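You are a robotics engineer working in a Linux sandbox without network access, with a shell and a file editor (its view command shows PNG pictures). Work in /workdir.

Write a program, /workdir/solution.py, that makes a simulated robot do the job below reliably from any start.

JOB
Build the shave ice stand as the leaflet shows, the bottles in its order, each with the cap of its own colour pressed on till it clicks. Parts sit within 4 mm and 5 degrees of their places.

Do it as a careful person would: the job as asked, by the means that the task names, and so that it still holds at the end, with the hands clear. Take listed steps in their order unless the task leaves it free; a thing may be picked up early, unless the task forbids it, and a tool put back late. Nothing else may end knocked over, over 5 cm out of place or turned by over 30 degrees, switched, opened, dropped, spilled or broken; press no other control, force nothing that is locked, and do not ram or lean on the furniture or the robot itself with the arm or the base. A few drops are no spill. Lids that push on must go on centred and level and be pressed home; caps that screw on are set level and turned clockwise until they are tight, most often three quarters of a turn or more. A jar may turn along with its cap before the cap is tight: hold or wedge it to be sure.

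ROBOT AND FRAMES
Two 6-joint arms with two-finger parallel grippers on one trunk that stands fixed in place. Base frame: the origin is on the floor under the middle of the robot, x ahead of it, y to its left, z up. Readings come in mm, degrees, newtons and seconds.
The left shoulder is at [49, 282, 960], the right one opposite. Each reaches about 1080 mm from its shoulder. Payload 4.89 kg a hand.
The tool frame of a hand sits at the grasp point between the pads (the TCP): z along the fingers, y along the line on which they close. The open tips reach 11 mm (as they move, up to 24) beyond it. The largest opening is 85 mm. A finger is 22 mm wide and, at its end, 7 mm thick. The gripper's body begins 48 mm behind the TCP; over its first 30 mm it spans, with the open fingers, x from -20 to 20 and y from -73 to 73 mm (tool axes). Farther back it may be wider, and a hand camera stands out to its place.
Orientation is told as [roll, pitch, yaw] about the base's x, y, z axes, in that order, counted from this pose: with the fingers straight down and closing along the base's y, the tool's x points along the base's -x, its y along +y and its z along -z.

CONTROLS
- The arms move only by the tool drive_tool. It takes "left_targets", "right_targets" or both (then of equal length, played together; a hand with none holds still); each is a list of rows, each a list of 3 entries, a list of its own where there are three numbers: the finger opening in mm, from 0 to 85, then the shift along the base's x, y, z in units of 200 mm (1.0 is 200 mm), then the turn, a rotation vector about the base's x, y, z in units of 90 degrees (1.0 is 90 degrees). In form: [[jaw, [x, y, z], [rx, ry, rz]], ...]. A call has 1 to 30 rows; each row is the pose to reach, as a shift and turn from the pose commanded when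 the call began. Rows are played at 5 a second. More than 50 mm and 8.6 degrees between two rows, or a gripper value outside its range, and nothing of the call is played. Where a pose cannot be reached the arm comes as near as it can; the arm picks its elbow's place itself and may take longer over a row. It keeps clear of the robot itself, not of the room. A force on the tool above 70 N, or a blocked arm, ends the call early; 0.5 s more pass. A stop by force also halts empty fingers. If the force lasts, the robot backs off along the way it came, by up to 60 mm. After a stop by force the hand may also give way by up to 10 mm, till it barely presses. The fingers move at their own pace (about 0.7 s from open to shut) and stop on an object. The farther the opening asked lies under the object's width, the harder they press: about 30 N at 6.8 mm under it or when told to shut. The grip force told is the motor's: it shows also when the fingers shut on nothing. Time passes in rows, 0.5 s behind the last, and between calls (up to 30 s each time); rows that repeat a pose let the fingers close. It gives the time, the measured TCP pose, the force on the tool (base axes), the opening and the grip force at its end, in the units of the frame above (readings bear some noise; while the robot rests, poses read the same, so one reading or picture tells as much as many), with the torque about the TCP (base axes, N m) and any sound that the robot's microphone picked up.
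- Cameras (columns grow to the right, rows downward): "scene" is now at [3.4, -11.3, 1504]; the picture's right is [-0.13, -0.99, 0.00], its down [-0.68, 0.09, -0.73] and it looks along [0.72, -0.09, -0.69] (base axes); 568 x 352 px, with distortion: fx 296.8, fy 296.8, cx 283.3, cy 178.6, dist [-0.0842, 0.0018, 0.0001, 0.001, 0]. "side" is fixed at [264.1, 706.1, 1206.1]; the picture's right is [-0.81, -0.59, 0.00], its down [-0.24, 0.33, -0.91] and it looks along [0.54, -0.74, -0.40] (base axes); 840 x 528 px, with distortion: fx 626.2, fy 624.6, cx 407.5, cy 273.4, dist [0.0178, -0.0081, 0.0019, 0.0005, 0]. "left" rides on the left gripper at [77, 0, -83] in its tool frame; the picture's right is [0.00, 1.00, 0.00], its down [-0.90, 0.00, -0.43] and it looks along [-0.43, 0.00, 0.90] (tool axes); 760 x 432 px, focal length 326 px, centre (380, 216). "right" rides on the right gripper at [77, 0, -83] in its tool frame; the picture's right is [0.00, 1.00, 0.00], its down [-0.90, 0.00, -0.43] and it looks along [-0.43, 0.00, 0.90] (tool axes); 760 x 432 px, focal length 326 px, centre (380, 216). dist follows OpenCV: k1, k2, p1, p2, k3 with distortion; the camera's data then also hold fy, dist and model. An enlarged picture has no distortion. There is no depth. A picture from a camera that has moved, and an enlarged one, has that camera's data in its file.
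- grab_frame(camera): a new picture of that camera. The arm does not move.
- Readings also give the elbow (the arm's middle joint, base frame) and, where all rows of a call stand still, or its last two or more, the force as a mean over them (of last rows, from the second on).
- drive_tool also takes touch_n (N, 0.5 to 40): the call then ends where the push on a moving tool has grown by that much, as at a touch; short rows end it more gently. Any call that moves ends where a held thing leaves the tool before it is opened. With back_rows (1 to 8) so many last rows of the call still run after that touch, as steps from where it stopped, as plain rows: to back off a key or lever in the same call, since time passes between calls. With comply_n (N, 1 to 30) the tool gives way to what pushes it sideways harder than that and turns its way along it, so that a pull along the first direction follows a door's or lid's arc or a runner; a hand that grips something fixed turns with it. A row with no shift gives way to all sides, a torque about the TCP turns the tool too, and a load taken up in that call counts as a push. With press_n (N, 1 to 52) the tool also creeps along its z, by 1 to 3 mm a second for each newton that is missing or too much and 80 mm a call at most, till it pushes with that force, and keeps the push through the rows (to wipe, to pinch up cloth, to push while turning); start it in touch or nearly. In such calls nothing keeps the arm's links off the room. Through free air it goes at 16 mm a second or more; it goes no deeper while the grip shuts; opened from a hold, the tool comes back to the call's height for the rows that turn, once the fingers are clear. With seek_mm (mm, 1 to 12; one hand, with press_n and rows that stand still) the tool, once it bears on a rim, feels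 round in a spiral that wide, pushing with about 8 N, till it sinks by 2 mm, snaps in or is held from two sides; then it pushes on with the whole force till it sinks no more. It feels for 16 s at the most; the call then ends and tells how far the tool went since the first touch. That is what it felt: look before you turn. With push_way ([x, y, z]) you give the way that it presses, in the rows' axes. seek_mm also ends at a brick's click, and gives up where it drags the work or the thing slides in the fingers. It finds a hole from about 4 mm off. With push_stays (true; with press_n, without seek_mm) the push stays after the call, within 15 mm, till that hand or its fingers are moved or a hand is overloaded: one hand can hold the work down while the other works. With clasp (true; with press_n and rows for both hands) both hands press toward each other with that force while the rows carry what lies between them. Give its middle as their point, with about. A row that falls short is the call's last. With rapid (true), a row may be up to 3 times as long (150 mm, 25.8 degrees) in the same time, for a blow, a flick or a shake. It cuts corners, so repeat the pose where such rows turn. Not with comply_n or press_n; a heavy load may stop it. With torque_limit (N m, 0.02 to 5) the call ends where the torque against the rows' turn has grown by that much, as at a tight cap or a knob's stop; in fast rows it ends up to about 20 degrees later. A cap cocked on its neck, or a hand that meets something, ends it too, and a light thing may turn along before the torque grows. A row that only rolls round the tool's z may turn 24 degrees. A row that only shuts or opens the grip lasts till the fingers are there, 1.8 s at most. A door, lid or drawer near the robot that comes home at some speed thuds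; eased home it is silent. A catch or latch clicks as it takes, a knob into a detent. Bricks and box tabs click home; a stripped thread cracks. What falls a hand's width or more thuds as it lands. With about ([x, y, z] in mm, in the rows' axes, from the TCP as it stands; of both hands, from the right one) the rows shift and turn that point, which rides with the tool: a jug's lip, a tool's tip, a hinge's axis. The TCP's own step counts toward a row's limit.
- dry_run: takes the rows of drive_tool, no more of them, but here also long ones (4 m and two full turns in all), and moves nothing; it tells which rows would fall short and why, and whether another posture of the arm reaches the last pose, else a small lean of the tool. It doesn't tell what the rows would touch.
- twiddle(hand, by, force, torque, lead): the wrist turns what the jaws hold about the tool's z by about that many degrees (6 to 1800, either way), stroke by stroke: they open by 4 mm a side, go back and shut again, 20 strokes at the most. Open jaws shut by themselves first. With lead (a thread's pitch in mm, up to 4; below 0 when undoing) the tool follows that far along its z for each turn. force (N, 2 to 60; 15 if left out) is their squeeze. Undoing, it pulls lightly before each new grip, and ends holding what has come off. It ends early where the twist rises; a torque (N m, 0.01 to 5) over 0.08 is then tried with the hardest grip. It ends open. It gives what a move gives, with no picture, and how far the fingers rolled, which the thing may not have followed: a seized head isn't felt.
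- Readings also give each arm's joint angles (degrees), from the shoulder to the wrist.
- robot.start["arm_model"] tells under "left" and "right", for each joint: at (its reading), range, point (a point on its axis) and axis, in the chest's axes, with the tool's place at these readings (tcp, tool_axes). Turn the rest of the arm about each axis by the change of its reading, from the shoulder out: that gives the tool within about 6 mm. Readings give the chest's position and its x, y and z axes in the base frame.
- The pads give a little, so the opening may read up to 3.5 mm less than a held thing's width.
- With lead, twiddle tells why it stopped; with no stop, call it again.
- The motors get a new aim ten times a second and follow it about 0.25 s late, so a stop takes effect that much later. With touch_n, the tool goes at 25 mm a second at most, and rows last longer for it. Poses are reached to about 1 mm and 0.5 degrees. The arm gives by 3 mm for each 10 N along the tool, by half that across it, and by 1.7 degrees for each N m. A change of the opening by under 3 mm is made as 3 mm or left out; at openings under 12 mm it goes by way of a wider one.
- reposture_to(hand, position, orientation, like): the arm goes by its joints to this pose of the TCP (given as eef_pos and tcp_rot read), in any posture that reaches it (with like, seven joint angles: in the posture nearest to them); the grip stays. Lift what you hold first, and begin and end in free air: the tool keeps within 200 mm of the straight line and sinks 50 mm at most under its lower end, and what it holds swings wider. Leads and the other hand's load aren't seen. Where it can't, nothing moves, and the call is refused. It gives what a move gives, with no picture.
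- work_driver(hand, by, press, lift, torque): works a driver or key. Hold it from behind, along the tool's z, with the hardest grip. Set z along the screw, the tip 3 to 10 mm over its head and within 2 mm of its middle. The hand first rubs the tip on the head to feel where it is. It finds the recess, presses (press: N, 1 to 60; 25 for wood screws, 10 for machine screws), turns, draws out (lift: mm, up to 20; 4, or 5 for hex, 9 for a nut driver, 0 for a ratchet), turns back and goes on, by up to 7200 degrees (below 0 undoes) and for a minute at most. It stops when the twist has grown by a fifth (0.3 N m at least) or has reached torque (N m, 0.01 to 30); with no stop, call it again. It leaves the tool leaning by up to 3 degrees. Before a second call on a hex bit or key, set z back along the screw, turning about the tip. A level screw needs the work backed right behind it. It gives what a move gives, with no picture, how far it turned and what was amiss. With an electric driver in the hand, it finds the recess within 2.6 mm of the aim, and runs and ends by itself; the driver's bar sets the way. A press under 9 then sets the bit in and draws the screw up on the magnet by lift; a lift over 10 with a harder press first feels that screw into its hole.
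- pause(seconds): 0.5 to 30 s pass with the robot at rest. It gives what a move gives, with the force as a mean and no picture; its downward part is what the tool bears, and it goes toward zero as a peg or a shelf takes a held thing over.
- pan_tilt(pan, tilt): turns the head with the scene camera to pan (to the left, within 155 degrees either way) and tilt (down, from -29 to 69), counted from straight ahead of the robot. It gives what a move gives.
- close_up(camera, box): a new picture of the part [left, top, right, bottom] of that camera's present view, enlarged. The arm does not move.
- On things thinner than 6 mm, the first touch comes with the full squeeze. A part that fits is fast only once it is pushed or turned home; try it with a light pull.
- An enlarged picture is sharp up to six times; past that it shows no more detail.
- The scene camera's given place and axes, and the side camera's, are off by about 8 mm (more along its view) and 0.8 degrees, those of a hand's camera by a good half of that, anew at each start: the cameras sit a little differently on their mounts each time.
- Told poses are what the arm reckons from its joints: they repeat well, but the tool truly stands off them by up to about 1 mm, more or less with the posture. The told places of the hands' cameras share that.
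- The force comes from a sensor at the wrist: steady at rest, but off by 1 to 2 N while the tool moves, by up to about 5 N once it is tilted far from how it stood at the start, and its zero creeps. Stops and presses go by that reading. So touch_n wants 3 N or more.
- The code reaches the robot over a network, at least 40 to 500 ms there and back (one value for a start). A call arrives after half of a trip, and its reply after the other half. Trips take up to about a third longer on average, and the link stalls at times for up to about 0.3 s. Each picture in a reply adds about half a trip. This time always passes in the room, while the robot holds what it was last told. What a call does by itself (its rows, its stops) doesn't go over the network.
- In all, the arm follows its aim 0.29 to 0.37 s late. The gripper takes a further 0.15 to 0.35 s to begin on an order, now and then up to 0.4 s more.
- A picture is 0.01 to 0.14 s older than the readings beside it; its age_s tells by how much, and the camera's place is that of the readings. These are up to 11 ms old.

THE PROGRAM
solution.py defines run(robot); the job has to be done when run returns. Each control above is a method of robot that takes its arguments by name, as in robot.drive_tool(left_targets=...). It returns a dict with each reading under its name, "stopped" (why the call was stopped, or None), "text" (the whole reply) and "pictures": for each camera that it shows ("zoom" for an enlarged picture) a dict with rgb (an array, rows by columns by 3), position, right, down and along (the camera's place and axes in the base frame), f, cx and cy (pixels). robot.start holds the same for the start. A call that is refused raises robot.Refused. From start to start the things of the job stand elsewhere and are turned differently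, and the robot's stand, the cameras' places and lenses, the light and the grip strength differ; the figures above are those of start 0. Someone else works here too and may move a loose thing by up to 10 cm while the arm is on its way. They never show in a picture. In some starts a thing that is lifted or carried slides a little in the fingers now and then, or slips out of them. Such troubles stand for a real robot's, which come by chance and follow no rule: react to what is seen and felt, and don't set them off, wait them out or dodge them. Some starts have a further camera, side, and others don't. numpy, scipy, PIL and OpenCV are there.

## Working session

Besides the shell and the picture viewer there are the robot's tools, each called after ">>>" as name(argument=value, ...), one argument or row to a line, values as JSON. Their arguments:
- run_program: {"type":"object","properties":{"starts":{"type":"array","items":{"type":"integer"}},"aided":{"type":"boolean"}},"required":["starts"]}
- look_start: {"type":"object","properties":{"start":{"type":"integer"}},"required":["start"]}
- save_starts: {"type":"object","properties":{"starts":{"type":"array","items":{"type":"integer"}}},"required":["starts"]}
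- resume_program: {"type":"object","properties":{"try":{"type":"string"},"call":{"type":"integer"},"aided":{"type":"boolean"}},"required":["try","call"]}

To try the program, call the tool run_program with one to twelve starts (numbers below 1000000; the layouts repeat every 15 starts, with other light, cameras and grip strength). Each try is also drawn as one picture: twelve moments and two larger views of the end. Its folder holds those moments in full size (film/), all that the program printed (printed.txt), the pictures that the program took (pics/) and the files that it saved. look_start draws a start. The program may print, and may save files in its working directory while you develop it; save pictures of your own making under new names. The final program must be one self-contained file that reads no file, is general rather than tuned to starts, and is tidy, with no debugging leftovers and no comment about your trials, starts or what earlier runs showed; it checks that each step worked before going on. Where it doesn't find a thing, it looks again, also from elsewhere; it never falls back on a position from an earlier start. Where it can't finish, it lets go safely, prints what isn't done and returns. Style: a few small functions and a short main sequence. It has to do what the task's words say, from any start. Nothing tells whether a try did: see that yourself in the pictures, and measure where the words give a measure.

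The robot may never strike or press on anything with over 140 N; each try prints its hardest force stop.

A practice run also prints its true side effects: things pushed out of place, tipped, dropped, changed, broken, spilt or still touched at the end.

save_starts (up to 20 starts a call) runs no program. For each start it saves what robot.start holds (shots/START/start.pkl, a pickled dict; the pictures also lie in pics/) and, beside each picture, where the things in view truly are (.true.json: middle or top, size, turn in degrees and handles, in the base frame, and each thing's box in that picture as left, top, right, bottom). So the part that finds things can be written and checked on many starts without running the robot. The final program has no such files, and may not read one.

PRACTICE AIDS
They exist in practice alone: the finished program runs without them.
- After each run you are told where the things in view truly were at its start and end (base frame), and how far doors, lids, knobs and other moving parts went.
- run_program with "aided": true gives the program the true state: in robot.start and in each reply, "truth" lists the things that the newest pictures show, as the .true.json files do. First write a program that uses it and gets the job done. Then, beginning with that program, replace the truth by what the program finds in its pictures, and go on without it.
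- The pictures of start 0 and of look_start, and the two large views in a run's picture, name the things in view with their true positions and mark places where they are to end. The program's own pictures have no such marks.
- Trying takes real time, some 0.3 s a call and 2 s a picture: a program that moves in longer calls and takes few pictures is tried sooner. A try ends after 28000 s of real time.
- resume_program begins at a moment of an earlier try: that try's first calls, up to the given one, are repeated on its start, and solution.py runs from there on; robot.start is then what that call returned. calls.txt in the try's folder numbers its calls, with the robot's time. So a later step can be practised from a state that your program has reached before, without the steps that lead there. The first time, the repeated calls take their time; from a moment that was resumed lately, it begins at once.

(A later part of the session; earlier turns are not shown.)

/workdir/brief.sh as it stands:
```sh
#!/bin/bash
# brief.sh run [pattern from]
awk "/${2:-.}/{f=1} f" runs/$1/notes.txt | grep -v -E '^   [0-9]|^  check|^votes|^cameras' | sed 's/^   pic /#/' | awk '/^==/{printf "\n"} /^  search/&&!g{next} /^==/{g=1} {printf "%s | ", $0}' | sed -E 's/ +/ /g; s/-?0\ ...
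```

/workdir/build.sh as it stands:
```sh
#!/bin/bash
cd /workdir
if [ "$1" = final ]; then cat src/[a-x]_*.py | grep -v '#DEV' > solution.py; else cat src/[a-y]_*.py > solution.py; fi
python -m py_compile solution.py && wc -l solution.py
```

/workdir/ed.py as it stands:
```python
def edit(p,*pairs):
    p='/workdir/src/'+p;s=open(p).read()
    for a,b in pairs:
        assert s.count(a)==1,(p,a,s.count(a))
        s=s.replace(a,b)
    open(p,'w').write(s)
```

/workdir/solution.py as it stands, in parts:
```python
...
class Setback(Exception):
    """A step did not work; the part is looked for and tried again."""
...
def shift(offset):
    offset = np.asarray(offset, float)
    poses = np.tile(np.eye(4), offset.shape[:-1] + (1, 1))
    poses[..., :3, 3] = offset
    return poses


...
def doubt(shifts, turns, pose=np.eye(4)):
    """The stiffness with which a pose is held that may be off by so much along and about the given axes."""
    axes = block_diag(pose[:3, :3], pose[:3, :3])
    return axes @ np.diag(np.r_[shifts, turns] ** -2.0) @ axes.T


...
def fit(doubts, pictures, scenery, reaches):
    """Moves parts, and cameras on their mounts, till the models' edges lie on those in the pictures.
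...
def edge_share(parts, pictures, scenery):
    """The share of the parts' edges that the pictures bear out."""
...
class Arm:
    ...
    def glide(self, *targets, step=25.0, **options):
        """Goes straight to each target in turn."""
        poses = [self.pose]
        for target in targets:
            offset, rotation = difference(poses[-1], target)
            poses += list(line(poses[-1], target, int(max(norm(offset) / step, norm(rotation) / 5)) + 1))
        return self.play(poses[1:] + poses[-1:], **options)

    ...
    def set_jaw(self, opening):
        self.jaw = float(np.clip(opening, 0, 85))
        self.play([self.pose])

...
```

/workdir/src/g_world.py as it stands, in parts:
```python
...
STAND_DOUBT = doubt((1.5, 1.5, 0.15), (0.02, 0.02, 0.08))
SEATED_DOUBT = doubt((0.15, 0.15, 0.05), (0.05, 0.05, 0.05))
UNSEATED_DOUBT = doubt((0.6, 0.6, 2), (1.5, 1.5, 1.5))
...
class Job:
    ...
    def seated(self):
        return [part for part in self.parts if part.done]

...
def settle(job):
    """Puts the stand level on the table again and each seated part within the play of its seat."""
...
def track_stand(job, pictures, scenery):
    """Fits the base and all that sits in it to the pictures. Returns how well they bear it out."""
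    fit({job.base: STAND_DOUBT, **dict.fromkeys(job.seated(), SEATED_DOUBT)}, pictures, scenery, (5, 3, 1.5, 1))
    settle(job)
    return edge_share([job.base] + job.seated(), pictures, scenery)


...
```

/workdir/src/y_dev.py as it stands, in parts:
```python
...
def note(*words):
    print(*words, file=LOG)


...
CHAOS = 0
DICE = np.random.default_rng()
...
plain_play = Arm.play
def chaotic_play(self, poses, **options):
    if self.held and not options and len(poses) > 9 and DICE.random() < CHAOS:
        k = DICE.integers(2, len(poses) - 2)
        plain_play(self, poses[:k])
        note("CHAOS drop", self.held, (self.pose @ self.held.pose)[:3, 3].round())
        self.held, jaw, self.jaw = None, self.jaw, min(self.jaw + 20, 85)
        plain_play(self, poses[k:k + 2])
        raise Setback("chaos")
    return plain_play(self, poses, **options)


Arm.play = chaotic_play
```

View /workdir/runs/018_start60/sheet.png

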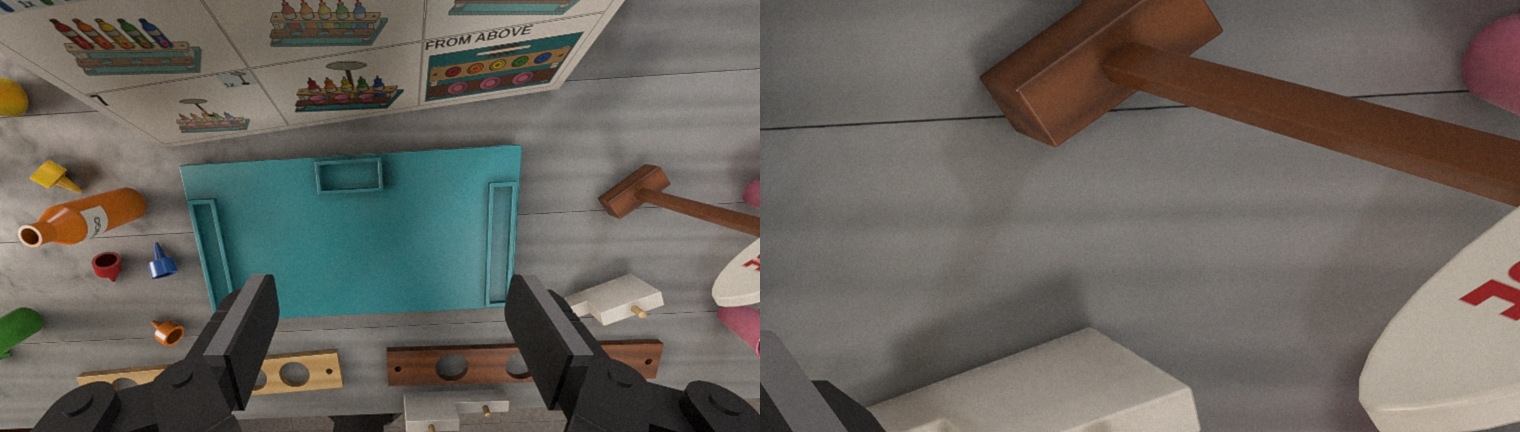

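```bash
cd /workdir && cat > t18.py <<'E'
import glob,re,sys,collections,numpy as np
S=collections.defaultdict(list)
for d in sum((glob.glob(f'runs/{p}_start*') for p in sys.argv[1:]),[]):
    head=''
    for l in open(d+'/notes.txt',errors='ignore'):
        if l.startswith('=='):head=re.match(r'== \S+ (.*?) (left|right)',l)[1]
        for key,pat in (('host',r'host (\S+)'),('after',r'after (\S+)'),('confirm',r'confirm (\S+)'),('inhand',r'in hand \d+ (\S+)')):
            if m:=re.match(pat,l):S[key,head].append((float(m[1]),d[5:]))
for k in sorted(S):
    v=sorted(S[k]);a=np.array([x for x,_ in v]);print(k,len(a),np.percentile(a,[10,50,90]).round(2),[f'{x}:{d[1:3]}/{d[9:]}' for x,d in v[:4]])
E
python t18.py 011 016
```

```text
('after', 'bottle') 90 [0.73 0.87 0.94] ['0.66:16/60', '0.68:11/45', '0.68:11/45', '0.68:16/64']
('after', 'cap') 180 [0.83 0.88 0.91] ['0.68:16/14', '0.78:16/60', '0.78:16/60', '0.78:16/72']
('after', 'cup') 54 [0.74 0.79 0.85] ['0.69:11/44', '0.72:16/69', '0.73:16/69', '0.73:16/72']
('after', 'end block') 36 [0.92 0.96 0.97] ['0.35:16/72', '0.92:11/49', '0.92:11/51', '0.92:11/56']
('after', 'five-hole rail') 19 [0.94 0.96 0.97] ['0.84:16/72', '0.93:16/61', '0.94:16/72', '0.95:11/45']
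('after', 'sign') 17 [0.45 0.58 0.79] ['0.43:11/45', '0.44:16/72', '0.46:16/60', '0.49:11/43']
('after', 'three-hole rail') 18 [0.82 0.94 0.96] ['0.7:16/14', '0.8:16/60', '0.83:16/62', '0.85:11/45']
('confirm', 'bottle') 92 [0.86 0.91 0.95] ['0.75:11/43', '0.79:11/43', '0.79:16/13', '0.82:11/44']
('confirm', 'cap') 130 [0.83 0.9  0.94] ['0.3:11/55', '0.49:16/65', '0.51:11/48', '0.56:16/14']
('confirm', 'cup') 64 [0.73 0.78 0.82] ['0.69:16/61', '0.69:16/65', '0.71:16/69', '0.72:11/55']
('confirm', 'end block') 40 [0.78 0.95 0.97] ['0.63:11/49', '0.74:11/44', '0.75:11/51', '0.76:11/56']
('confirm', 'five-hole rail') 22 [0.93 0.95 0.96] ['0.85:16/14', '0.9:16/61', '0.93:16/65', '0.93:16/67']
('confirm', 'sign') 30 [0.77 0.95 0.98] ['0.58:11/44', '0.67:11/43', '0.7:16/65', '0.78:11/48']
('confirm', 'three-hole rail') 18 [0.89 0.92 0.94] ['0.58:16/14', '0.88:11/44', '0.89:11/43', '0.9:11/48']
('host', 'bottle') 90 [0.87 0.91 0.94] ['0.72:11/51', '0.78:11/43', '0.83:16/13', '0.85:11/43']
('host', 'cap') 90 [0.64 0.78 0.87] ['0.44:11/51', '0.51:16/64', '0.51:16/64', '0.52:11/51']
('host', 'cup') 59 [0.73 0.78 0.84] ['0.7:11/43', '0.71:16/61', '0.71:16/61', '0.72:11/43']
('host', 'end block') 48 [0.7  0.9  0.93] ['0.49:16/72', '0.5:16/72', '0.59:16/72', '0.68:16/72']
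('host', 'five-hole rail') 20 [0.82 0.88 0.92] ['0.79:16/72', '0.81:16/61', '0.82:16/65', '0.83:11/44']
('host', 'sign') 22 [0.85 0.88 0.9 ] ['0.76:16/62', '0.81:16/69', '0.85:11/48', '0.85:11/56']
('host', 'three-hole rail') 18 [0.74 0.86 0.89] ['0.69:16/65', '0.74:16/61', '0.74:16/72', '0.79:16/60']
('inhand', 'bottle') 90 [0.86 0.89 0.91] ['0.81:16/61', '0.82:16/65', '0.83:11/45', '0.83:16/61']
('inhand', 'cap') 102 [0.9  0.95 0.97] ['0.82:11/49', '0.85:11/49', '0.86:16/62', '0.87:16/13']
('inhand', 'cup') 61 [0.66 0.8  0.84] ['0.61:11/43', '0.61:11/43', '0.64:11/43', '0.64:11/43']
('inhand', 'end block') 49 [0.93 0.96 0.98] ['0.66:11/44', '0.68:11/44', '0.89:16/65', '0.91:16/14']
('inhand', 'five-hole rail') 20 [0.94 0.98 0.98] ['0.88:16/14', '0.9:16/14', '0.94:16/72', '0.95:16/67']
('inhand', 'sign') 13 [0.88 0.93 0.95] ['0.87:16/65', '0.88:16/64', '0.9:16/60', '0.9:16/61']
('inhand', 'three-hole rail') 18 [0.93 0.96 0.97] ['0.92:16/69', '0.93:11/44', '0.93:16/61', '0.94:16/72']
```

```bash
cd /workdir && for f in runs/0{07,08,09,10,11,16}_start*/notes.txt; do grep -a -B6 -h '^!! moved' $f | grep -a -E '^==|^confirm|rival|gone' | tr '\n' ' ' | cut -c1-330 | sed "s|^|${f:5:11} |"; echo; done | grep -v '^$' | head -30; sed -n 392,402p runs/016_start65/notes.txt | cut -c1-160; ./brief.sh 016_start72 . 330 | tail -28
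```

```text
short by [-0.2  0.3  1.2]
   255 t=764/1399 l [671.4 -12.1 772.1] F[ 0.5 -1.3  4.5] w52.8/53 g0   
   256 t=767/1401 l [640.2 -12.2 861.5] F[ 0.4 -1.6  3.9] w52.8/53 g0   
confirm 0.49 [-1.3  1.7 -0.  -1.  -1.6 -4.3]
  rival 0.89
   pic 257
== green cap left 26 0.3 seat 37.0 60.0
   258 t=773/1411 l [698.9  25.3 859.2] F[ 1.6 -0.4 -1.1] w38.1/38 g0   
confirm 0.93 [ 0.4 -0.2  0.  -0.  -0.  -0.1]
   pic 259
   260 t=778/1416 l [689.4  -4.2 769.2] F[ 1.7 -0.7 -0.8] w38.1/38 g0 [6]  
#4 | #6 | #8 | #10 | #12 | #16 | #18 | #20 | #22 | #24 | #4 | #6 | #8 | #10 | #12 | #16 | #18 | #20 | #22 | #24 | #27 | #29 | #31 | #34 | #37 | #41 | #43 | #45 | #48 | #51 | 
== white end block right 18 0.0 seat 0.0 0.0 | confirm 0.95 [0.8 -0.2 0 0 0 0] | #54 | in hand 0 0.96 [-0.2 1. -0.3 0 0.6 -0.2] | #59 | host 0.92 [0.1 0.1 0 0 0 0.1] | #59 | short by [-0.3 -0.1 4.3] | felt [-8.2 -6.3 1.] | in hand 0 0.97 [0.4 0.1 0.2 0.1 1.3 -0.1] | #63 | host 0.68 [-3.4 -0.3 0 0 0 -0.1] | #63 | after 0.35 [0.6 
== white end block right 18 0.0 seat 10.0 10.0 | confirm 0.95 [0 -0.1 0 0 0 -0.2] | #68 | in hand 0 0.97 [-0.8 0.7 -0.5 0.6 0 -0.1] | #74 | host 0.49 [1. 0 0 0 0 -0.1] | #74 | short by [0 0 7.8] | felt [-0.2 0.1 6.1] | in hand 0 0.98 [-0.7 0.1 -1.6 -0.4 -0.8 -0.1] | #78 | host 0.5 [0.1 -0.6 0 0 0 -0.1] | #78 | in hand 0 0.98 [0.
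== brown three-hole rail right 54 0.2 seat 0.0 0.0 | confirm 0.9 [0.1 -0.5 0 0 0 -0.1] | #89 | in hand 0 0.94 [0.5 1.1 0.7 0.1 -0.4 -0.4] | #94 | host 0.74 [-1.1 -0.4 0 0 0 0] | #94 | short by [0 0 0.4] | after 0.94 [0.4 -0.9 0.7] [0.2 -0.5 0] | #100 | 
== tan five-hole rail right 54 0.2 seat 0.0 0.0 | confirm 0.93 [-0.4 -0.6 0 0 0 0.1] | #102 | in hand 0 0.94 [4.4 0.9 0.8 0 -0.5 -0.7] | #107 | host 0.88 [-0.2 0 0 0 0 0.1] | #107 | short by [0.4 -0.8 -2.1] | after 0.84 [0.1 -0.6 -22.] [8.8 -0.8 -0.2] | #113 | search tan five-hole rail 0.84 (([884., -48., 791.]), ([0 , -0.2, 1.]
== tan five-hole rail right 54 0.0 seat 10.0 0.0 | confirm 0.95 [-0.3 0.2 0 0 0 0] | #139 | in hand 0 0.97 [0.7 1.1 -0.3 -0.1 -0.5 -0.4] | #144 | host 0.79 [-0.6 -0.6 0 0 0 0] | #144 | short by [0.3 0.1 0.5] | after 0.94 [0.5 0 0.8] [0.2 -0.3 -0.1] | #150 | 
== blue bottle left 38 0.0 seat 40.0 40.0 | confirm 0.92 [1.3 -0.3 0 0 0 0] | #153 | in hand 0 0.91 [-0.6 0.4 -1.1 0.1 -0.1 -0.1] | #158 | host 0.93 [1.7 -0.3 0 0 0 0] | #158 | short by [-0.3 0.4 1.7] | after 0.84 [-0.2 -0.2 0.8] [-0.2 0.2 0] | #164 | 
== green bottle left 38 0.0 seat 30.0 30.0 | confirm 0.89 [0.8 0 0 0 0 0] | #166 | in hand 0 0.87 [-0.4 0.3 -0.5 0.1 0.8 -0.1] | #171 | host 0.91 [-0.4 0.2 0 0 0 0] | #171 | short by [-0.2 -0.2 1.2] | after 0.87 [0 -0.5 0.1] [0 0.3 0] | #177 | 
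== red bottle left 38 0.0 seat 10.0 10.0 | confirm 0.9 [0.4 -0.4 0 0 0 0] | #179 | in hand 0 0.88 [-0.1 0.3 -0.8 0 0 0] | #184 | host 0.91 [-0.4 -0.1 0 0 0 0] | #184 | short by [0.3 -0.2 1.3] | after 0.7 [0.5 0.3 0.9] [0.3 0 0] | #190 | 
== orange bottle left 38 0.0 seat 20.0 20.0 | confirm 0.94 [0.2 -0.7 0 0 0 0] | #192 | in hand 0 0.89 [-0.2 0.2 -1. 0.2 0 -0.1] | #197 | host 0.92 [0 -0.1 0 0 0 0] | #197 | short by [-0.1 -0.4 1.8] | after 0.91 [-0.4 0 1.9] [-0.5 -0.2 0] | #203 | 
== yellow bottle left 19 0.8 seat 30.0 30.0 | confirm 0.94 [0 -0.2 0 0 0 0] | #205 | in hand 0 0.89 [-0.7 0.4 -0.8 -0.2 -0.3 0.1] | #210 | host 0.9 [-0.3 0.4 0 0 0 -0.1] | #210 | short by [0.9 0 1.2] | after 0.87 [0.8 0.1 1.9] [-0.4 -0.1 0] | #216 | 
== blue cap right 26 0.0 seat 44.0 70.0 | confirm 0.76 [-1. 0 0 0.3 0.1 -0.6] | #219 | in hand 0 0.9 [0.2 0.4 0.1 -0.2 -1.5 -0.4] | #225 | host 0.76 [0.3 2.6 0 0 0 0.3] | #225 | short by [-0.4 -0.2 4.9] | after 0.88 [0.1 0 2.6] [-1. 0.7 0] | #230 | 
== blue cap right 26 0.0 seat 10.0 10.0 | short by [0.6 0.2 3.2] | after 0.93 [-0.2 0.7 0.1] [0.6 0.1 0] clicked | #237 | 
== red cap right 26 0.0 seat 44.0 70.0 | confirm 0.85 [-0.2 -1.6 0 0 0 0] | #239 | in hand 0 0.94 [0 0.9 0.7 0 -1.1 0] | #244 | host 0.6 [1.5 -0.4 0 0 0 0] | #244 | short by [-0.1 0.1 1.5] | after 0.78 [-0.2 -0.1 1.3] [0.4 -1.1 0] | #250 | 
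== red cap left 26 0.0 seat 20.0 20.0 | short by [0 0.1 2.8] | after 0.9 [-0.2 -0.2 0.7] [0.3 -0.2 0] clicked | #258 | 
== yellow cap left 26 0.0 stop 6.0 6.0 | confirm 0.88 [0.8 -0.7 0 -0.1 0.1 -0.2] | #260 | in hand 0 0.89 [-0.2 0.3 0.1 0 -0.1 0] | #265 | #265 | short by [0.3 -0.1 0.1] | confirm 0.86 [1. 0.5 0 -0.2 0.3 -0.9] | #270 | 
== yellow cap right 26 0.3 seat 54.0 60.0 | confirm 0.89 [-0.4 2. 0 0 0 -0.1] | #273 | in hand 0 0.89 [-0.9 0.4 -0.9 0 0.7 0] | #278 | host 0.83 [1.1 1.4 0 0 0 -0.1] | #278 | short by [0 0 1.1] | after 0.89 [-0.4 0.2 0.7] [0.1 -0.6 0] | #284 | 
== yellow cap right 26 0.0 seat 10.0 10.0 | short by [0.5 0 3.1] | after 0.88 [-0.8 0 0.1] [0.1 0.1 0] clicked | #291 | 
== orange cap left 26 1.1 seat 46.0 70.0 | confirm 0.84 [-0.1 -0.2 0 -0.2 0 0.5] | #294 | in hand 0 0.9 [-0.2 0.1 0.2 0 0.4 -0.1] | #300 | host 0.89 [0.3 -1.4 0 0 0 0] | #300 | short by [-0.7 0.2 1.6] | after 0.87 [-0.3 0.3 1.] [0.4 0.3 0] | #306 | 
== orange cap right 26 0.0 seat 10.0 10.0 | short by [-0.3 -0.1 3.2] | after 0.86 [-0.3 -0.6 1.2] [0.2 0.3 0] clicked | #315 | 
== green cap left 36 9.0 stop 30.0 30.0 | confirm 0.85 [0.4 -0.1 0 -0.7 -0.7 -2.3] | #318 | short by [0.2 -0.2 -0.6] | confirm 0.87 [3.5 -0.5 0 -1. 1.9 -4.7] | #327 | 
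== green cap right 26 0.3 seat 54.0 60.0 | confirm 0.9 [-0.4 1.6 0 0 -0.1 0.3] | #330 | in hand 0 0.95 [-0.6 1. 0 0.2 -0.6 -0.3] | #335 | host 0.83 [1.8 0.3 0 0 0 0] | #335 | short by [0 0.1 1.4] | after 0.89 [0.1 -0.3 0.6] [-0.4 -0.3 0] | #341 | 
== green cap right 26 0.0 seat 10.0 10.0 | short by [0.3 -0.3 3.4] | after 0.9 [0.1 0.2 0.3] [0.4 0.1 0] clicked | #348 | 
== pink cup right 57.5 0.0 seat 0.0 0.0 | confirm 0.82 [0.3 -0.6 0 0 0 0] | #350 | in hand 15 0.78 [-1.1 0.5 1.1 -0.3 -0.1 0] | #355 | host 0.82 [0 -0.5 0 0 0 0] | #355 | short by [-0.1 0 0.1] | after 0.82 [-1. 0.7 2.7] [0.3 -0.7 0] | #361 | 
== pink cup right 57.5 0.0 seat 0.0 0.0 | confirm 0.76 [0.2 -0.2 0 0 0 0] | #363 | in hand 15 0.79 [-0.8 0.9 0.4 0.4 -0.1 0] | #368 | host 0.78 [0.1 0.1 0 0 0 0] | #368 | short by [0.2 0.8 0.1] | after 0.8 [-0.6 0 2.9] [0.4 -0.7 0] | #374 | 
== pink cup right 57.5 0.0 seat 10.0 10.0 | confirm 0.72 [0.6 -0.3 0 0 0 0] | #376 | in hand 15 0.83 [-0.5 0.8 0.8 0.4 0.5 -0.1] | #381 | host 0.76 [0.6 0.3 0 0 0 -0.1] | #381 | short by [0.7 -0.4 -0.3] | after 0.73 [-0.1 -0.5 1.] [0.8 -1.4 0] | #387 | 
== brown sign right 11.8 0.5 seat 50.0 50.0 | confirm 0.98 [1.8 -0.4 0 0 0 -0.2] | #389 | in hand 0 0.92 [0.1 0 -2. 0.2 0.9 -0.4] | #394 | host 0.88 [1.7 0.1 0 0 0 -0.1] | #396 | short by [0 -0.2 1.5] | after 0.44 [0.5 0 -0.9] [0 2.6 -0.4] | #402 | #405 | #407 | #409 | #411 | #413 | #417 | #419 | #421 | #423 | #425 | 
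```

```bash
cd /workdir && grep -a -n "five-hole" runs/016_start72/notes.txt | cut -c1-170 | head; sed -n 186,215p runs/016_start72/notes.txt | cut -c1-170; grep -a -n "search" runs/016_start72/notes.txt | cut -c1-150 | head -40
```

```text
17:  search tan five-hole rail 0.91 (array([714., 111., 745.]), array([0., 0., 1.])) False
64:  check tan five-hole rail 0.86 [-0.1 -0.1  0. ] [-0.  0. -0.] False
190:== tan five-hole rail right 54 0.2 seat 0.0 0.0
224:  check tan five-hole rail 0.35 [-1.9 -2.  -0.7] [-0.9 -1.8 -0.7] True
240:  search tan five-hole rail 0.84 (array([884., -48., 791.]), array([-0. , -0.2,  1. ])) False
252:== tan five-hole rail right 54 0.0 seat 10.0 0.0
661:  check tan five-hole rail 0.91 [ 0.  -0.1  0.4] [ 0.1 -0.4 -0. ] True
   98 t=324/684 r [ 809.6 -104.8  802. ] F[1.  0.9 0.3] w66.0/66 g0   
   99 t=327/685 r [ 809.4 -104.9  896.8] F[1.1 0.6 0.4] w66.0/66 g0   
after 0.94 [ 0.4 -0.9  0.7] [ 0.2 -0.5  0. ] 
   pic 100
== tan five-hole rail right 54 0.2 seat 0.0 0.0
   101 t=331/690 r [714.2 111.2 859.5] F[1.1 0.2 0.5] w66.0/66 g0   
confirm 0.93 [-0.4 -0.6  0.   0.  -0.   0.1]
   pic 102
   103 t=337/695 r [713.3 110.1 764.8] F[1.6 1.5 0.2] w66.0/66 g0 [6]  
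   104 t=340/697 r [713.2 110.1 765.3] F[1.1 0.2 0.6] w54.0/46 g37   
   105 t=341/699 r [713.9 110.2 792.1] F[ 1.2  0.7 -1.3] w54.0/46 g37   
   106 t=345/705 r [ 882.4 -105.2  862.7] F[ 0.7  1.1 -0.9] w54.0/46 g37   
in hand 0 0.94 [ 4.4  0.9  0.8  0.  -0.5 -0.7]
   pic 107
host 0.88 [-0.2  0.   0.   0.   0.   0.1]
   pic 107
   108 t=348/709 r [883.4 -99.9 846.8] F[ 0.9  0.6 -0.9] w54.0/46 g37   
   109 t=351/712 r [ 883.4 -100.6  831.5] F[ 0.   0.7 -0.7] w54.0/46 g37 [5]  
   110 t=352/715 r [ 883.7 -101.4  825.2] F[0.8 1.2 1.1] w54.0/46 g36 [5]  
short by [ 0.4 -0.8 -2.1]
   111 t=354/717 r [ 883.6 -101.3  825. ] F[0.6 0.4 0.4] w66.0/66 g0   
   112 t=357/720 r [ 883.5 -101.   919.5] F[ 0.8  0.2 -0.5] w66.0/66 g0   
after 0.84 [  0.1  -0.6 -22. ] [ 8.8 -0.8 -0.2] 
   pic 113
   114 t=362/725 r [ 619.4 -329.8 1110.3] F[2.3 0.8 0.2] w66.0/66 g0   
   115 t=364/727 r [ 619.5 -329.7 1110.3] F[2.1 0.9 0.1] w85.2/85 g0   
   117 t=368/731 r [ 760.8 -420.5 1060.1] F[ 0.5  0.6 -0.4] w85.2/85 g0   
   119 t=372/736 r [ 839.3 -329.2 1039.6] F[ 0.9  0.4 -0.6] w85.2/85 g0   
   121 t=376/739 r [ 760.   -60.4 1039.8] F[ 2.7  0.3 -1. ] w85.2/85 g0   
   123 t=381/743 r [ 760.3   19.5 1020.2] F[ 1.2 -0.1  0. ] w85.2/85 g0   
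16:  search teal base 0.87 (array([864., -99., 754.]), array([ 0., -0.,  1.])) False
17:  search tan five-hole rail 0.91 (array([714., 111., 745.]), array([0., 0., 1.])) False
18:  search brown three-hole rail 0.93 (array([ 649., -266.,  745.]), array([ 0., -0.,  1.])) False
19:  search printed leaflet 0.28 (array([914.,  75., 836.]), array([-0.5, -0.1,  0.9])) False
20:  search brown sign 0.9 (array([ 944., -364.,  833.]), array([-0.,  0.,  1.])) False
21:  search red bottle 0.82 (array([937., 319., 795.]), array([ 0., -0.,  1.])) False
22:  search orange bottle 0.87 (array([1028.,  241.,  795.]), array([-0., -0.,  1.])) False
23:  search yellow bottle 0.87 (array([1077.,  320.,  795.]), array([-0.,  0.,  1.])) False
24:  search green bottle 0.87 (array([865., 223., 795.]), array([-0., -0.,  1.])) False
25:  search blue bottle 0.85 (array([852., 413., 795.]), array([-0., -0.,  1.])) False
26:  search pink cup 0.82 (array([ 666., -578.,  769.]), array([-0., -0.,  1.])) False
27:  search pink cup 0.76 (array([ 875., -527.,  769.]), array([-0., -0.,  1.])) False
28:  search pink cup 0.73 (array([ 968., -526.,  769.]), array([ 0., -0.,  1.])) False
29:  search white end block 0.86 (array([ 828., -315.,  769.]), array([ 0., -0.,  1.])) False
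30:  search white end block 0.86 (array([ 765., -418.,  769.]), array([ 0., -0.,  1.])) False
31:  search red cap 0.79 (array([ 711., -105.,  750.]), array([-0.2,  0.9, -0.4])) False
32:  search orange cap 0.62 (array([919., 120., 750.]), array([-0.9,  0.2, -0.4])) False
33:  search yellow cap 0.83 (array([853., 150., 750.]), array([ 0.5, -0.8, -0.4])) False
34:  search green cap 0.63 (array([1036.,  147.,  750.]), array([ 0.6,  0.7, -0.4])) False
35:  search blue cap 0.85 (array([612.,  -4., 750.]), array([-0.9, -0.2, -0.4])) False
82:  search printed leaflet 0.65 (array([1187., -171.,  836.]), array([ 0.5, -0.1,  0.9])) False
240:  search tan five-hole rail 0.84 (array([884., -48., 791.]), array([-0. , -0.2,  1. ])) False
241:  search orange cap 0.61 (array([919., 119., 750.]), array([-0.9,  0.2, -0.4])) False
```

```bash
cd /workdir && cat runs/0*_start*/notes.txt 2>/dev/null | grep -a '^!!' | cut -c1-45 | sed -E 's/[0-9]+/N/' | sort | uniq -c | sort -rn | head -12; grep -a -c '^!! \(moved\|the hand met\|the grip missed\)' runs/0*_start*/notes.txt | grep -v ':0'; echo; for f in runs/0{09,10,11,16}_start*/notes.txt; do awk -v f=${f:5:11} '/^==/{h=$2" "$3} /^in hand/{s=$0; gsub(/[][]/," ",s); n=split(s,a," "); if (a[n-5]^2+a[n-4]^2+a[n-3]^2>12 || a[n-1]^2>25) print f,h,$0}' $f; done | cut -c1-110
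```

```text
     23 !! stopped in row N (right hand): the held th
     18 !! it slipped out of the fingers
      9 !! no click was heard
      7 !! things are not where they were
      7 !! stopped in row N (left hand): the held thi
      4 !! it doesn't go in
      3 !! no free way
      2 !! the grip missed
      2 !! it has slid too far in the fingers
runs/009_start31/notes.txt:1
runs/011_start43/notes.txt:1

009_start31 red cap in hand 0 0.9 [ 2.3 -0.8  4.5 -0.1 16.9 -0.2]
009_start35 red bottle in hand 0 0.82 [-1.2  0.4  4.5 -0.2 -3.9  0.4]
009_start35 green cap in hand 0 0.97 [ -2.2  -0.5   4.7   0.1 -15.8  -0.1]
010_start33 brown sign in hand 0 0.77 [-4.2  0.5  2.9 -0.1 -3.   0.1]
010_start33 brown sign in hand 0 0.85 [-4.8 -0.6  2.4  0.3 -3.2 -0.1]
010_start33 brown sign in hand 0 0.71 [-7.2  0.1  3.7  0.1 -4.7 -0. ]
010_start36 brown sign in hand 3 0.74 [-4.4  0.5  0.   0.1  2.1 -0.1]
010_start36 brown sign in hand 0 0.91 [ 2.8  0.5 -2.4 -0.2  2.1  0.4]
010_start36 brown sign in hand 8 0.69 [-3.4  0.3  3.2 -0.1 -2.8  0.1]
010_start36 brown sign in hand 0 0.83 [-2.9  0.   4.  -0.1 -3.1  0.2]
010_start36 brown sign in hand 0 0.75 [-3.5 -0.1  3.  -0.  -2.8  0. ]
010_start40 brown sign in hand 0 0.95 [ 1.5 -0.3  6.6  0.1 -2.2 -0. ]
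010_start40 brown sign in hand 0 0.79 [-1.1  0.2  6.9  0.1 -3.7 -0. ]
010_start40 brown sign in hand 0 0.82 [-5.4  0.1  2.9  0.1 -3.5  0. ]
010_start40 brown sign in hand 0 0.73 [-8.6 -0.4  6.4  0.1 -6.4  0. ]
010_start40 brown sign in hand 0 0.71 [ 5.7 -0.2 -5.1  0.   4.8 -0. ]
011_start44 white end in hand 8 0.68 [ -3.6  -0.6   2.1   0.2 -13.5   0.4]
011_start44 white end in hand 8 0.66 [-0.3  1.2 -9.8 -0.6 -2.1  0.5]
011_start48 blue bottle in hand 0 0.91 [-1.1  0.1  3.6  0.1 -2.7 -0.1]
011_start49 yellow bottle in hand 0 0.91 [ 1.5  0.2  3.8 -0.3 -2.7  0.1]
016_start13 pink cup in hand 15 0.74 [-2.7  0.1  3.6  0.1 -1.3 -0.1]
016_start14 white end in hand 3 0.91 [-0.7 -0.4 19.8 -0.5  0.2 -0.1]
016_start65 white end in hand 1 0.89 [-0.7 -0.3  6.9 -0.1 -1.  -0.1]
016_start69 pink cup in hand 15 0.69 [-2.8 -0.1  2.8  0.1 -1.  -0. ]
016_start69 pink cup in hand 15 0.69 [-3.4  0.8  3.6  0.1 -0.8 -0. ]
016_start72 tan five-hole in hand 0 0.94 [ 4.4  0.9  0.8  0.  -0.5 -0.7]
```

```bash
cd /workdir && for r in 009_start31 011_start43; do grep -a -B9 -A3 '^!! the grip missed' runs/$r/notes.txt | cut -c1-150; grep -a -A70 '^!! the grip missed' runs/$r/notes.txt | grep -a search | cut -c1-150; echo; done; grep -a -B8 'things are not where' runs/*/notes.txt | grep -a -E '==|confirm|things' | cut -c1-150 | head -24
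```

```text
   pic 279
== pink cup right 57.5 0.0 seat 20.0 20.0
   280 t=782/1598 r [ 990.9 -576.7  896.7] F[0.1 0.7 0.2] w70.1/70 g0   
confirm 0.78 [-0.2  0.1 -0.  -0.   0.  -0. ]
   pic 281
   282 t=788/1603 r [1007.3 -577.8  802.5] F[-0.1  0.5 -0.1] w70.1/70 g0 [6]  
   283 t=789/1605 r [1007.4 -578.   803. ] F[0.  0.5 0.6] w54.4/54 g12   
   284 t=790/1607 r [1007.2 -577.7  802. ] F[0.2 0.  0.2] w69.6/70 g0   
   285 t=793/1609 r [ 990.5 -576.4  896.2] F[ 0.3 -0.2 -0.4] w69.6/70 g0   
!! the grip missed
   286 t=797/1613 r [ 620.1 -329.8 1110. ] F[ 0.3  0.1 -0.5] w69.6/70 g0   
   287 t=799/1614 r [ 620.1 -329.7 1109.9] F[ 0.5 -0.1 -0.1] w85.1/85 g0   
   289 t=803/1619 r [ 760.1 -420.4 1060.7] F[0.  0.4 0.3] w85.1/85 g0   

   pic 332
== pink cup right 57.5 0.0 seat 10.0 10.0
   333 t=831/1256 r [ 899.3 -622.2  897.3] F[-0.2  0.3  0.1] w69.2/70 g0   
confirm 0.76 [-0.6  0.  -0.  -0.   0.   0. ]
   pic 334
   335 t=836/1262 r [ 907.6 -623.9  803.7] F[-0.1  0.1  0.4] w69.2/70 g0 [6]  
   336 t=837/1263 r [ 907.5 -624.   803.7] F[-0.4  0.1  0.1] w53.2/54 g0   
   337 t=839/1264 r [ 907.5 -624.   803.7] F[-0.5  0.1  0.1] w69.2/70 g0   
   338 t=841/1266 r [ 899.8 -621.4  897.9] F[-0.3  0.4 -0.5] w69.2/70 g0   
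!! the grip missed
   339 t=845/1269 r [ 619.8 -330.1 1110.4] F[0.3 0.3 0. ] w69.2/70 g0   
   340 t=846/1270 r [ 619.9 -330.1 1110.4] F[0.5 0.  0. ] w85.2/85 g0   
   342 t=850/1273 r [ 760.2 -420.1 1059.9] F[-1.   0.3 -0.4] w85.2/85 g0   
  search pink cup 0.79 (array([ 972., -617.,  769.]), array([ 0., -0.,  1.])) False

runs/008_start0/notes.txt-== brown sign right 7.4 0.0 stop 0.0 0.0
runs/008_start0/notes.txt-confirm 0.34 [ 0.3  0.2  0.   0.  -0.   0. ]
runs/008_start0/notes.txt:!! things are not where they were
runs/008_start0/notes.txt-== brown sign right 7.4 0.0 stop 0.0 0.0
runs/008_start0/notes.txt-confirm 0.23 [ 0.1  0.3  0.   0.  -0.  -0. ]
runs/008_start0/notes.txt:!! things are not where they were
runs/008_start0/notes.txt-== brown sign right 7.4 0.0 stop 0.0 0.0
runs/008_start0/notes.txt-confirm 0.22 [ 0.4 -0.4  0.   0.  -0.  -0.2]
runs/008_start0/notes.txt:!! things are not where they were
runs/008_start0/notes.txt-== brown sign right 7.4 0.0 stop 0.0 0.0
runs/008_start0/notes.txt-confirm 0.31 [ 0.6  0.2  0.   0.  -0.  -0.1]
runs/008_start0/notes.txt:!! things are not where they were
runs/008_start0/notes.txt-== brown sign right 7.4 0.0 stop 0.0 0.0
runs/008_start0/notes.txt-confirm 0.37 [-0.4  1.1  0.   0.  -0.  -0.1]
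runs/008_start0/notes.txt:!! things are not where they were
runs/008_start9/notes.txt-== brown sign right 7.4 0.0 seat 0.0 0.0
runs/008_start9/notes.txt-confirm 0.32 [ 1.2 -0.7 -0.  -0.  -0.  -0.1]
runs/008_start9/notes.txt:!! things are not where they were
runs/009_start31/notes.txt-confirm 0.48 [ 1.5  1.8 -0.  -0.1  1.8  3.9]
runs/009_start31/notes.txt-== red cap left 26 0.3 seat 54.0 60.0
runs/009_start31/notes.txt-confirm 0.65 [ 5.6  1.9 -0.  -0.1  1.1  2.6]
runs/009_start31/notes.txt:!! things are not where they were
```

```bash
cd /workdir && export OMP_NUM_THREADS=1 OPENBLAS_NUM_THREADS=1 && cp -r src src_v4 && cat > /tmp/e.py <<'E'
from ed import edit
edit('g_world.py',
('''    """Fits the base and all that sits in it to the pictures. Returns how well they bear it out."""
    fit({job.base: STAND_DOUBT, **dict.fromkeys(job.seated(), SEATED_DOUBT)}, pictures, scenery, (5, 3, 1.5, 1))
    settle(job)
    return edge_share([job.base] + job.seated(), pictures, scenery)
''','''    """Fits the base and all that sits in it to the pictures, more widely if it was pushed. Returns how well it fits."""
    stand, best = [job.base] + job.seated(), (-1, None)
    for freedom, reaches in ((STAND_DOUBT, (5, 3, 1.5, 1)), (PUSHED_DOUBT, (16, 12, 8, 5, 3, 1.5, 1))):
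        fit({job.base: freedom, **dict.fromkeys(job.seated(), SEATED_DOUBT)}, pictures, scenery, reaches)
        settle(job)
        share = edge_share(stand, pictures, scenery)
        if share > best[0] + 0.1:
            if freedom is PUSHED_DOUBT: note("pushed", round(best[0], 2), round(share, 2))  #DEV
            best = share, [part.pose for part in stand]
        if share > 0.75:
            break
    for part, pose in zip(stand, best[1]):
        part.pose = pose
    return best[0]
'''),
('''SEATED_DOUBT = doubt((0.15''','''PUSHED_DOUBT = doubt((10, 10, 0.15), (0.02, 0.02, 2))
SEATED_DOUBT = doubt((0.15'''))
edit('y_dev.py',
('''Arm.play = chaotic_play''','''Arm.play = chaotic_play
plain_lower = lower


def lower(arm, tool, entry):
    if arm.held and DICE.random() < CHAOS / 4:
        arm.glide(shift(Z * (entry + DICE.uniform(3, 20))) @ tool)
        note("CHAOS drop low", arm.held, (arm.pose @ arm.held.pose)[:3, 3].round())
        arm.held, jaw = None, arm.jaw
        arm.set_jaw(min(jaw + 16, 85))
        arm.jaw = jaw
        raise Setback("chaos")
    return plain_lower(arm, tool, entry)'''),
('''        plain_play(self, poses[k:k + 2])
''','''        plain_play(self, poses[k:k + 2])
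        self.jaw = jaw
'''))
E
PYTHONPATH=. python /tmp/e.py && ./build.sh && echo "CHAOS = 0.12" >> solution.py; free -m
```

```text
1804 solution.py
               total        used        free      shared  buff/cache   available
Mem:            3984         221        3851          13          72        3763
Swap:              0           0           0
```

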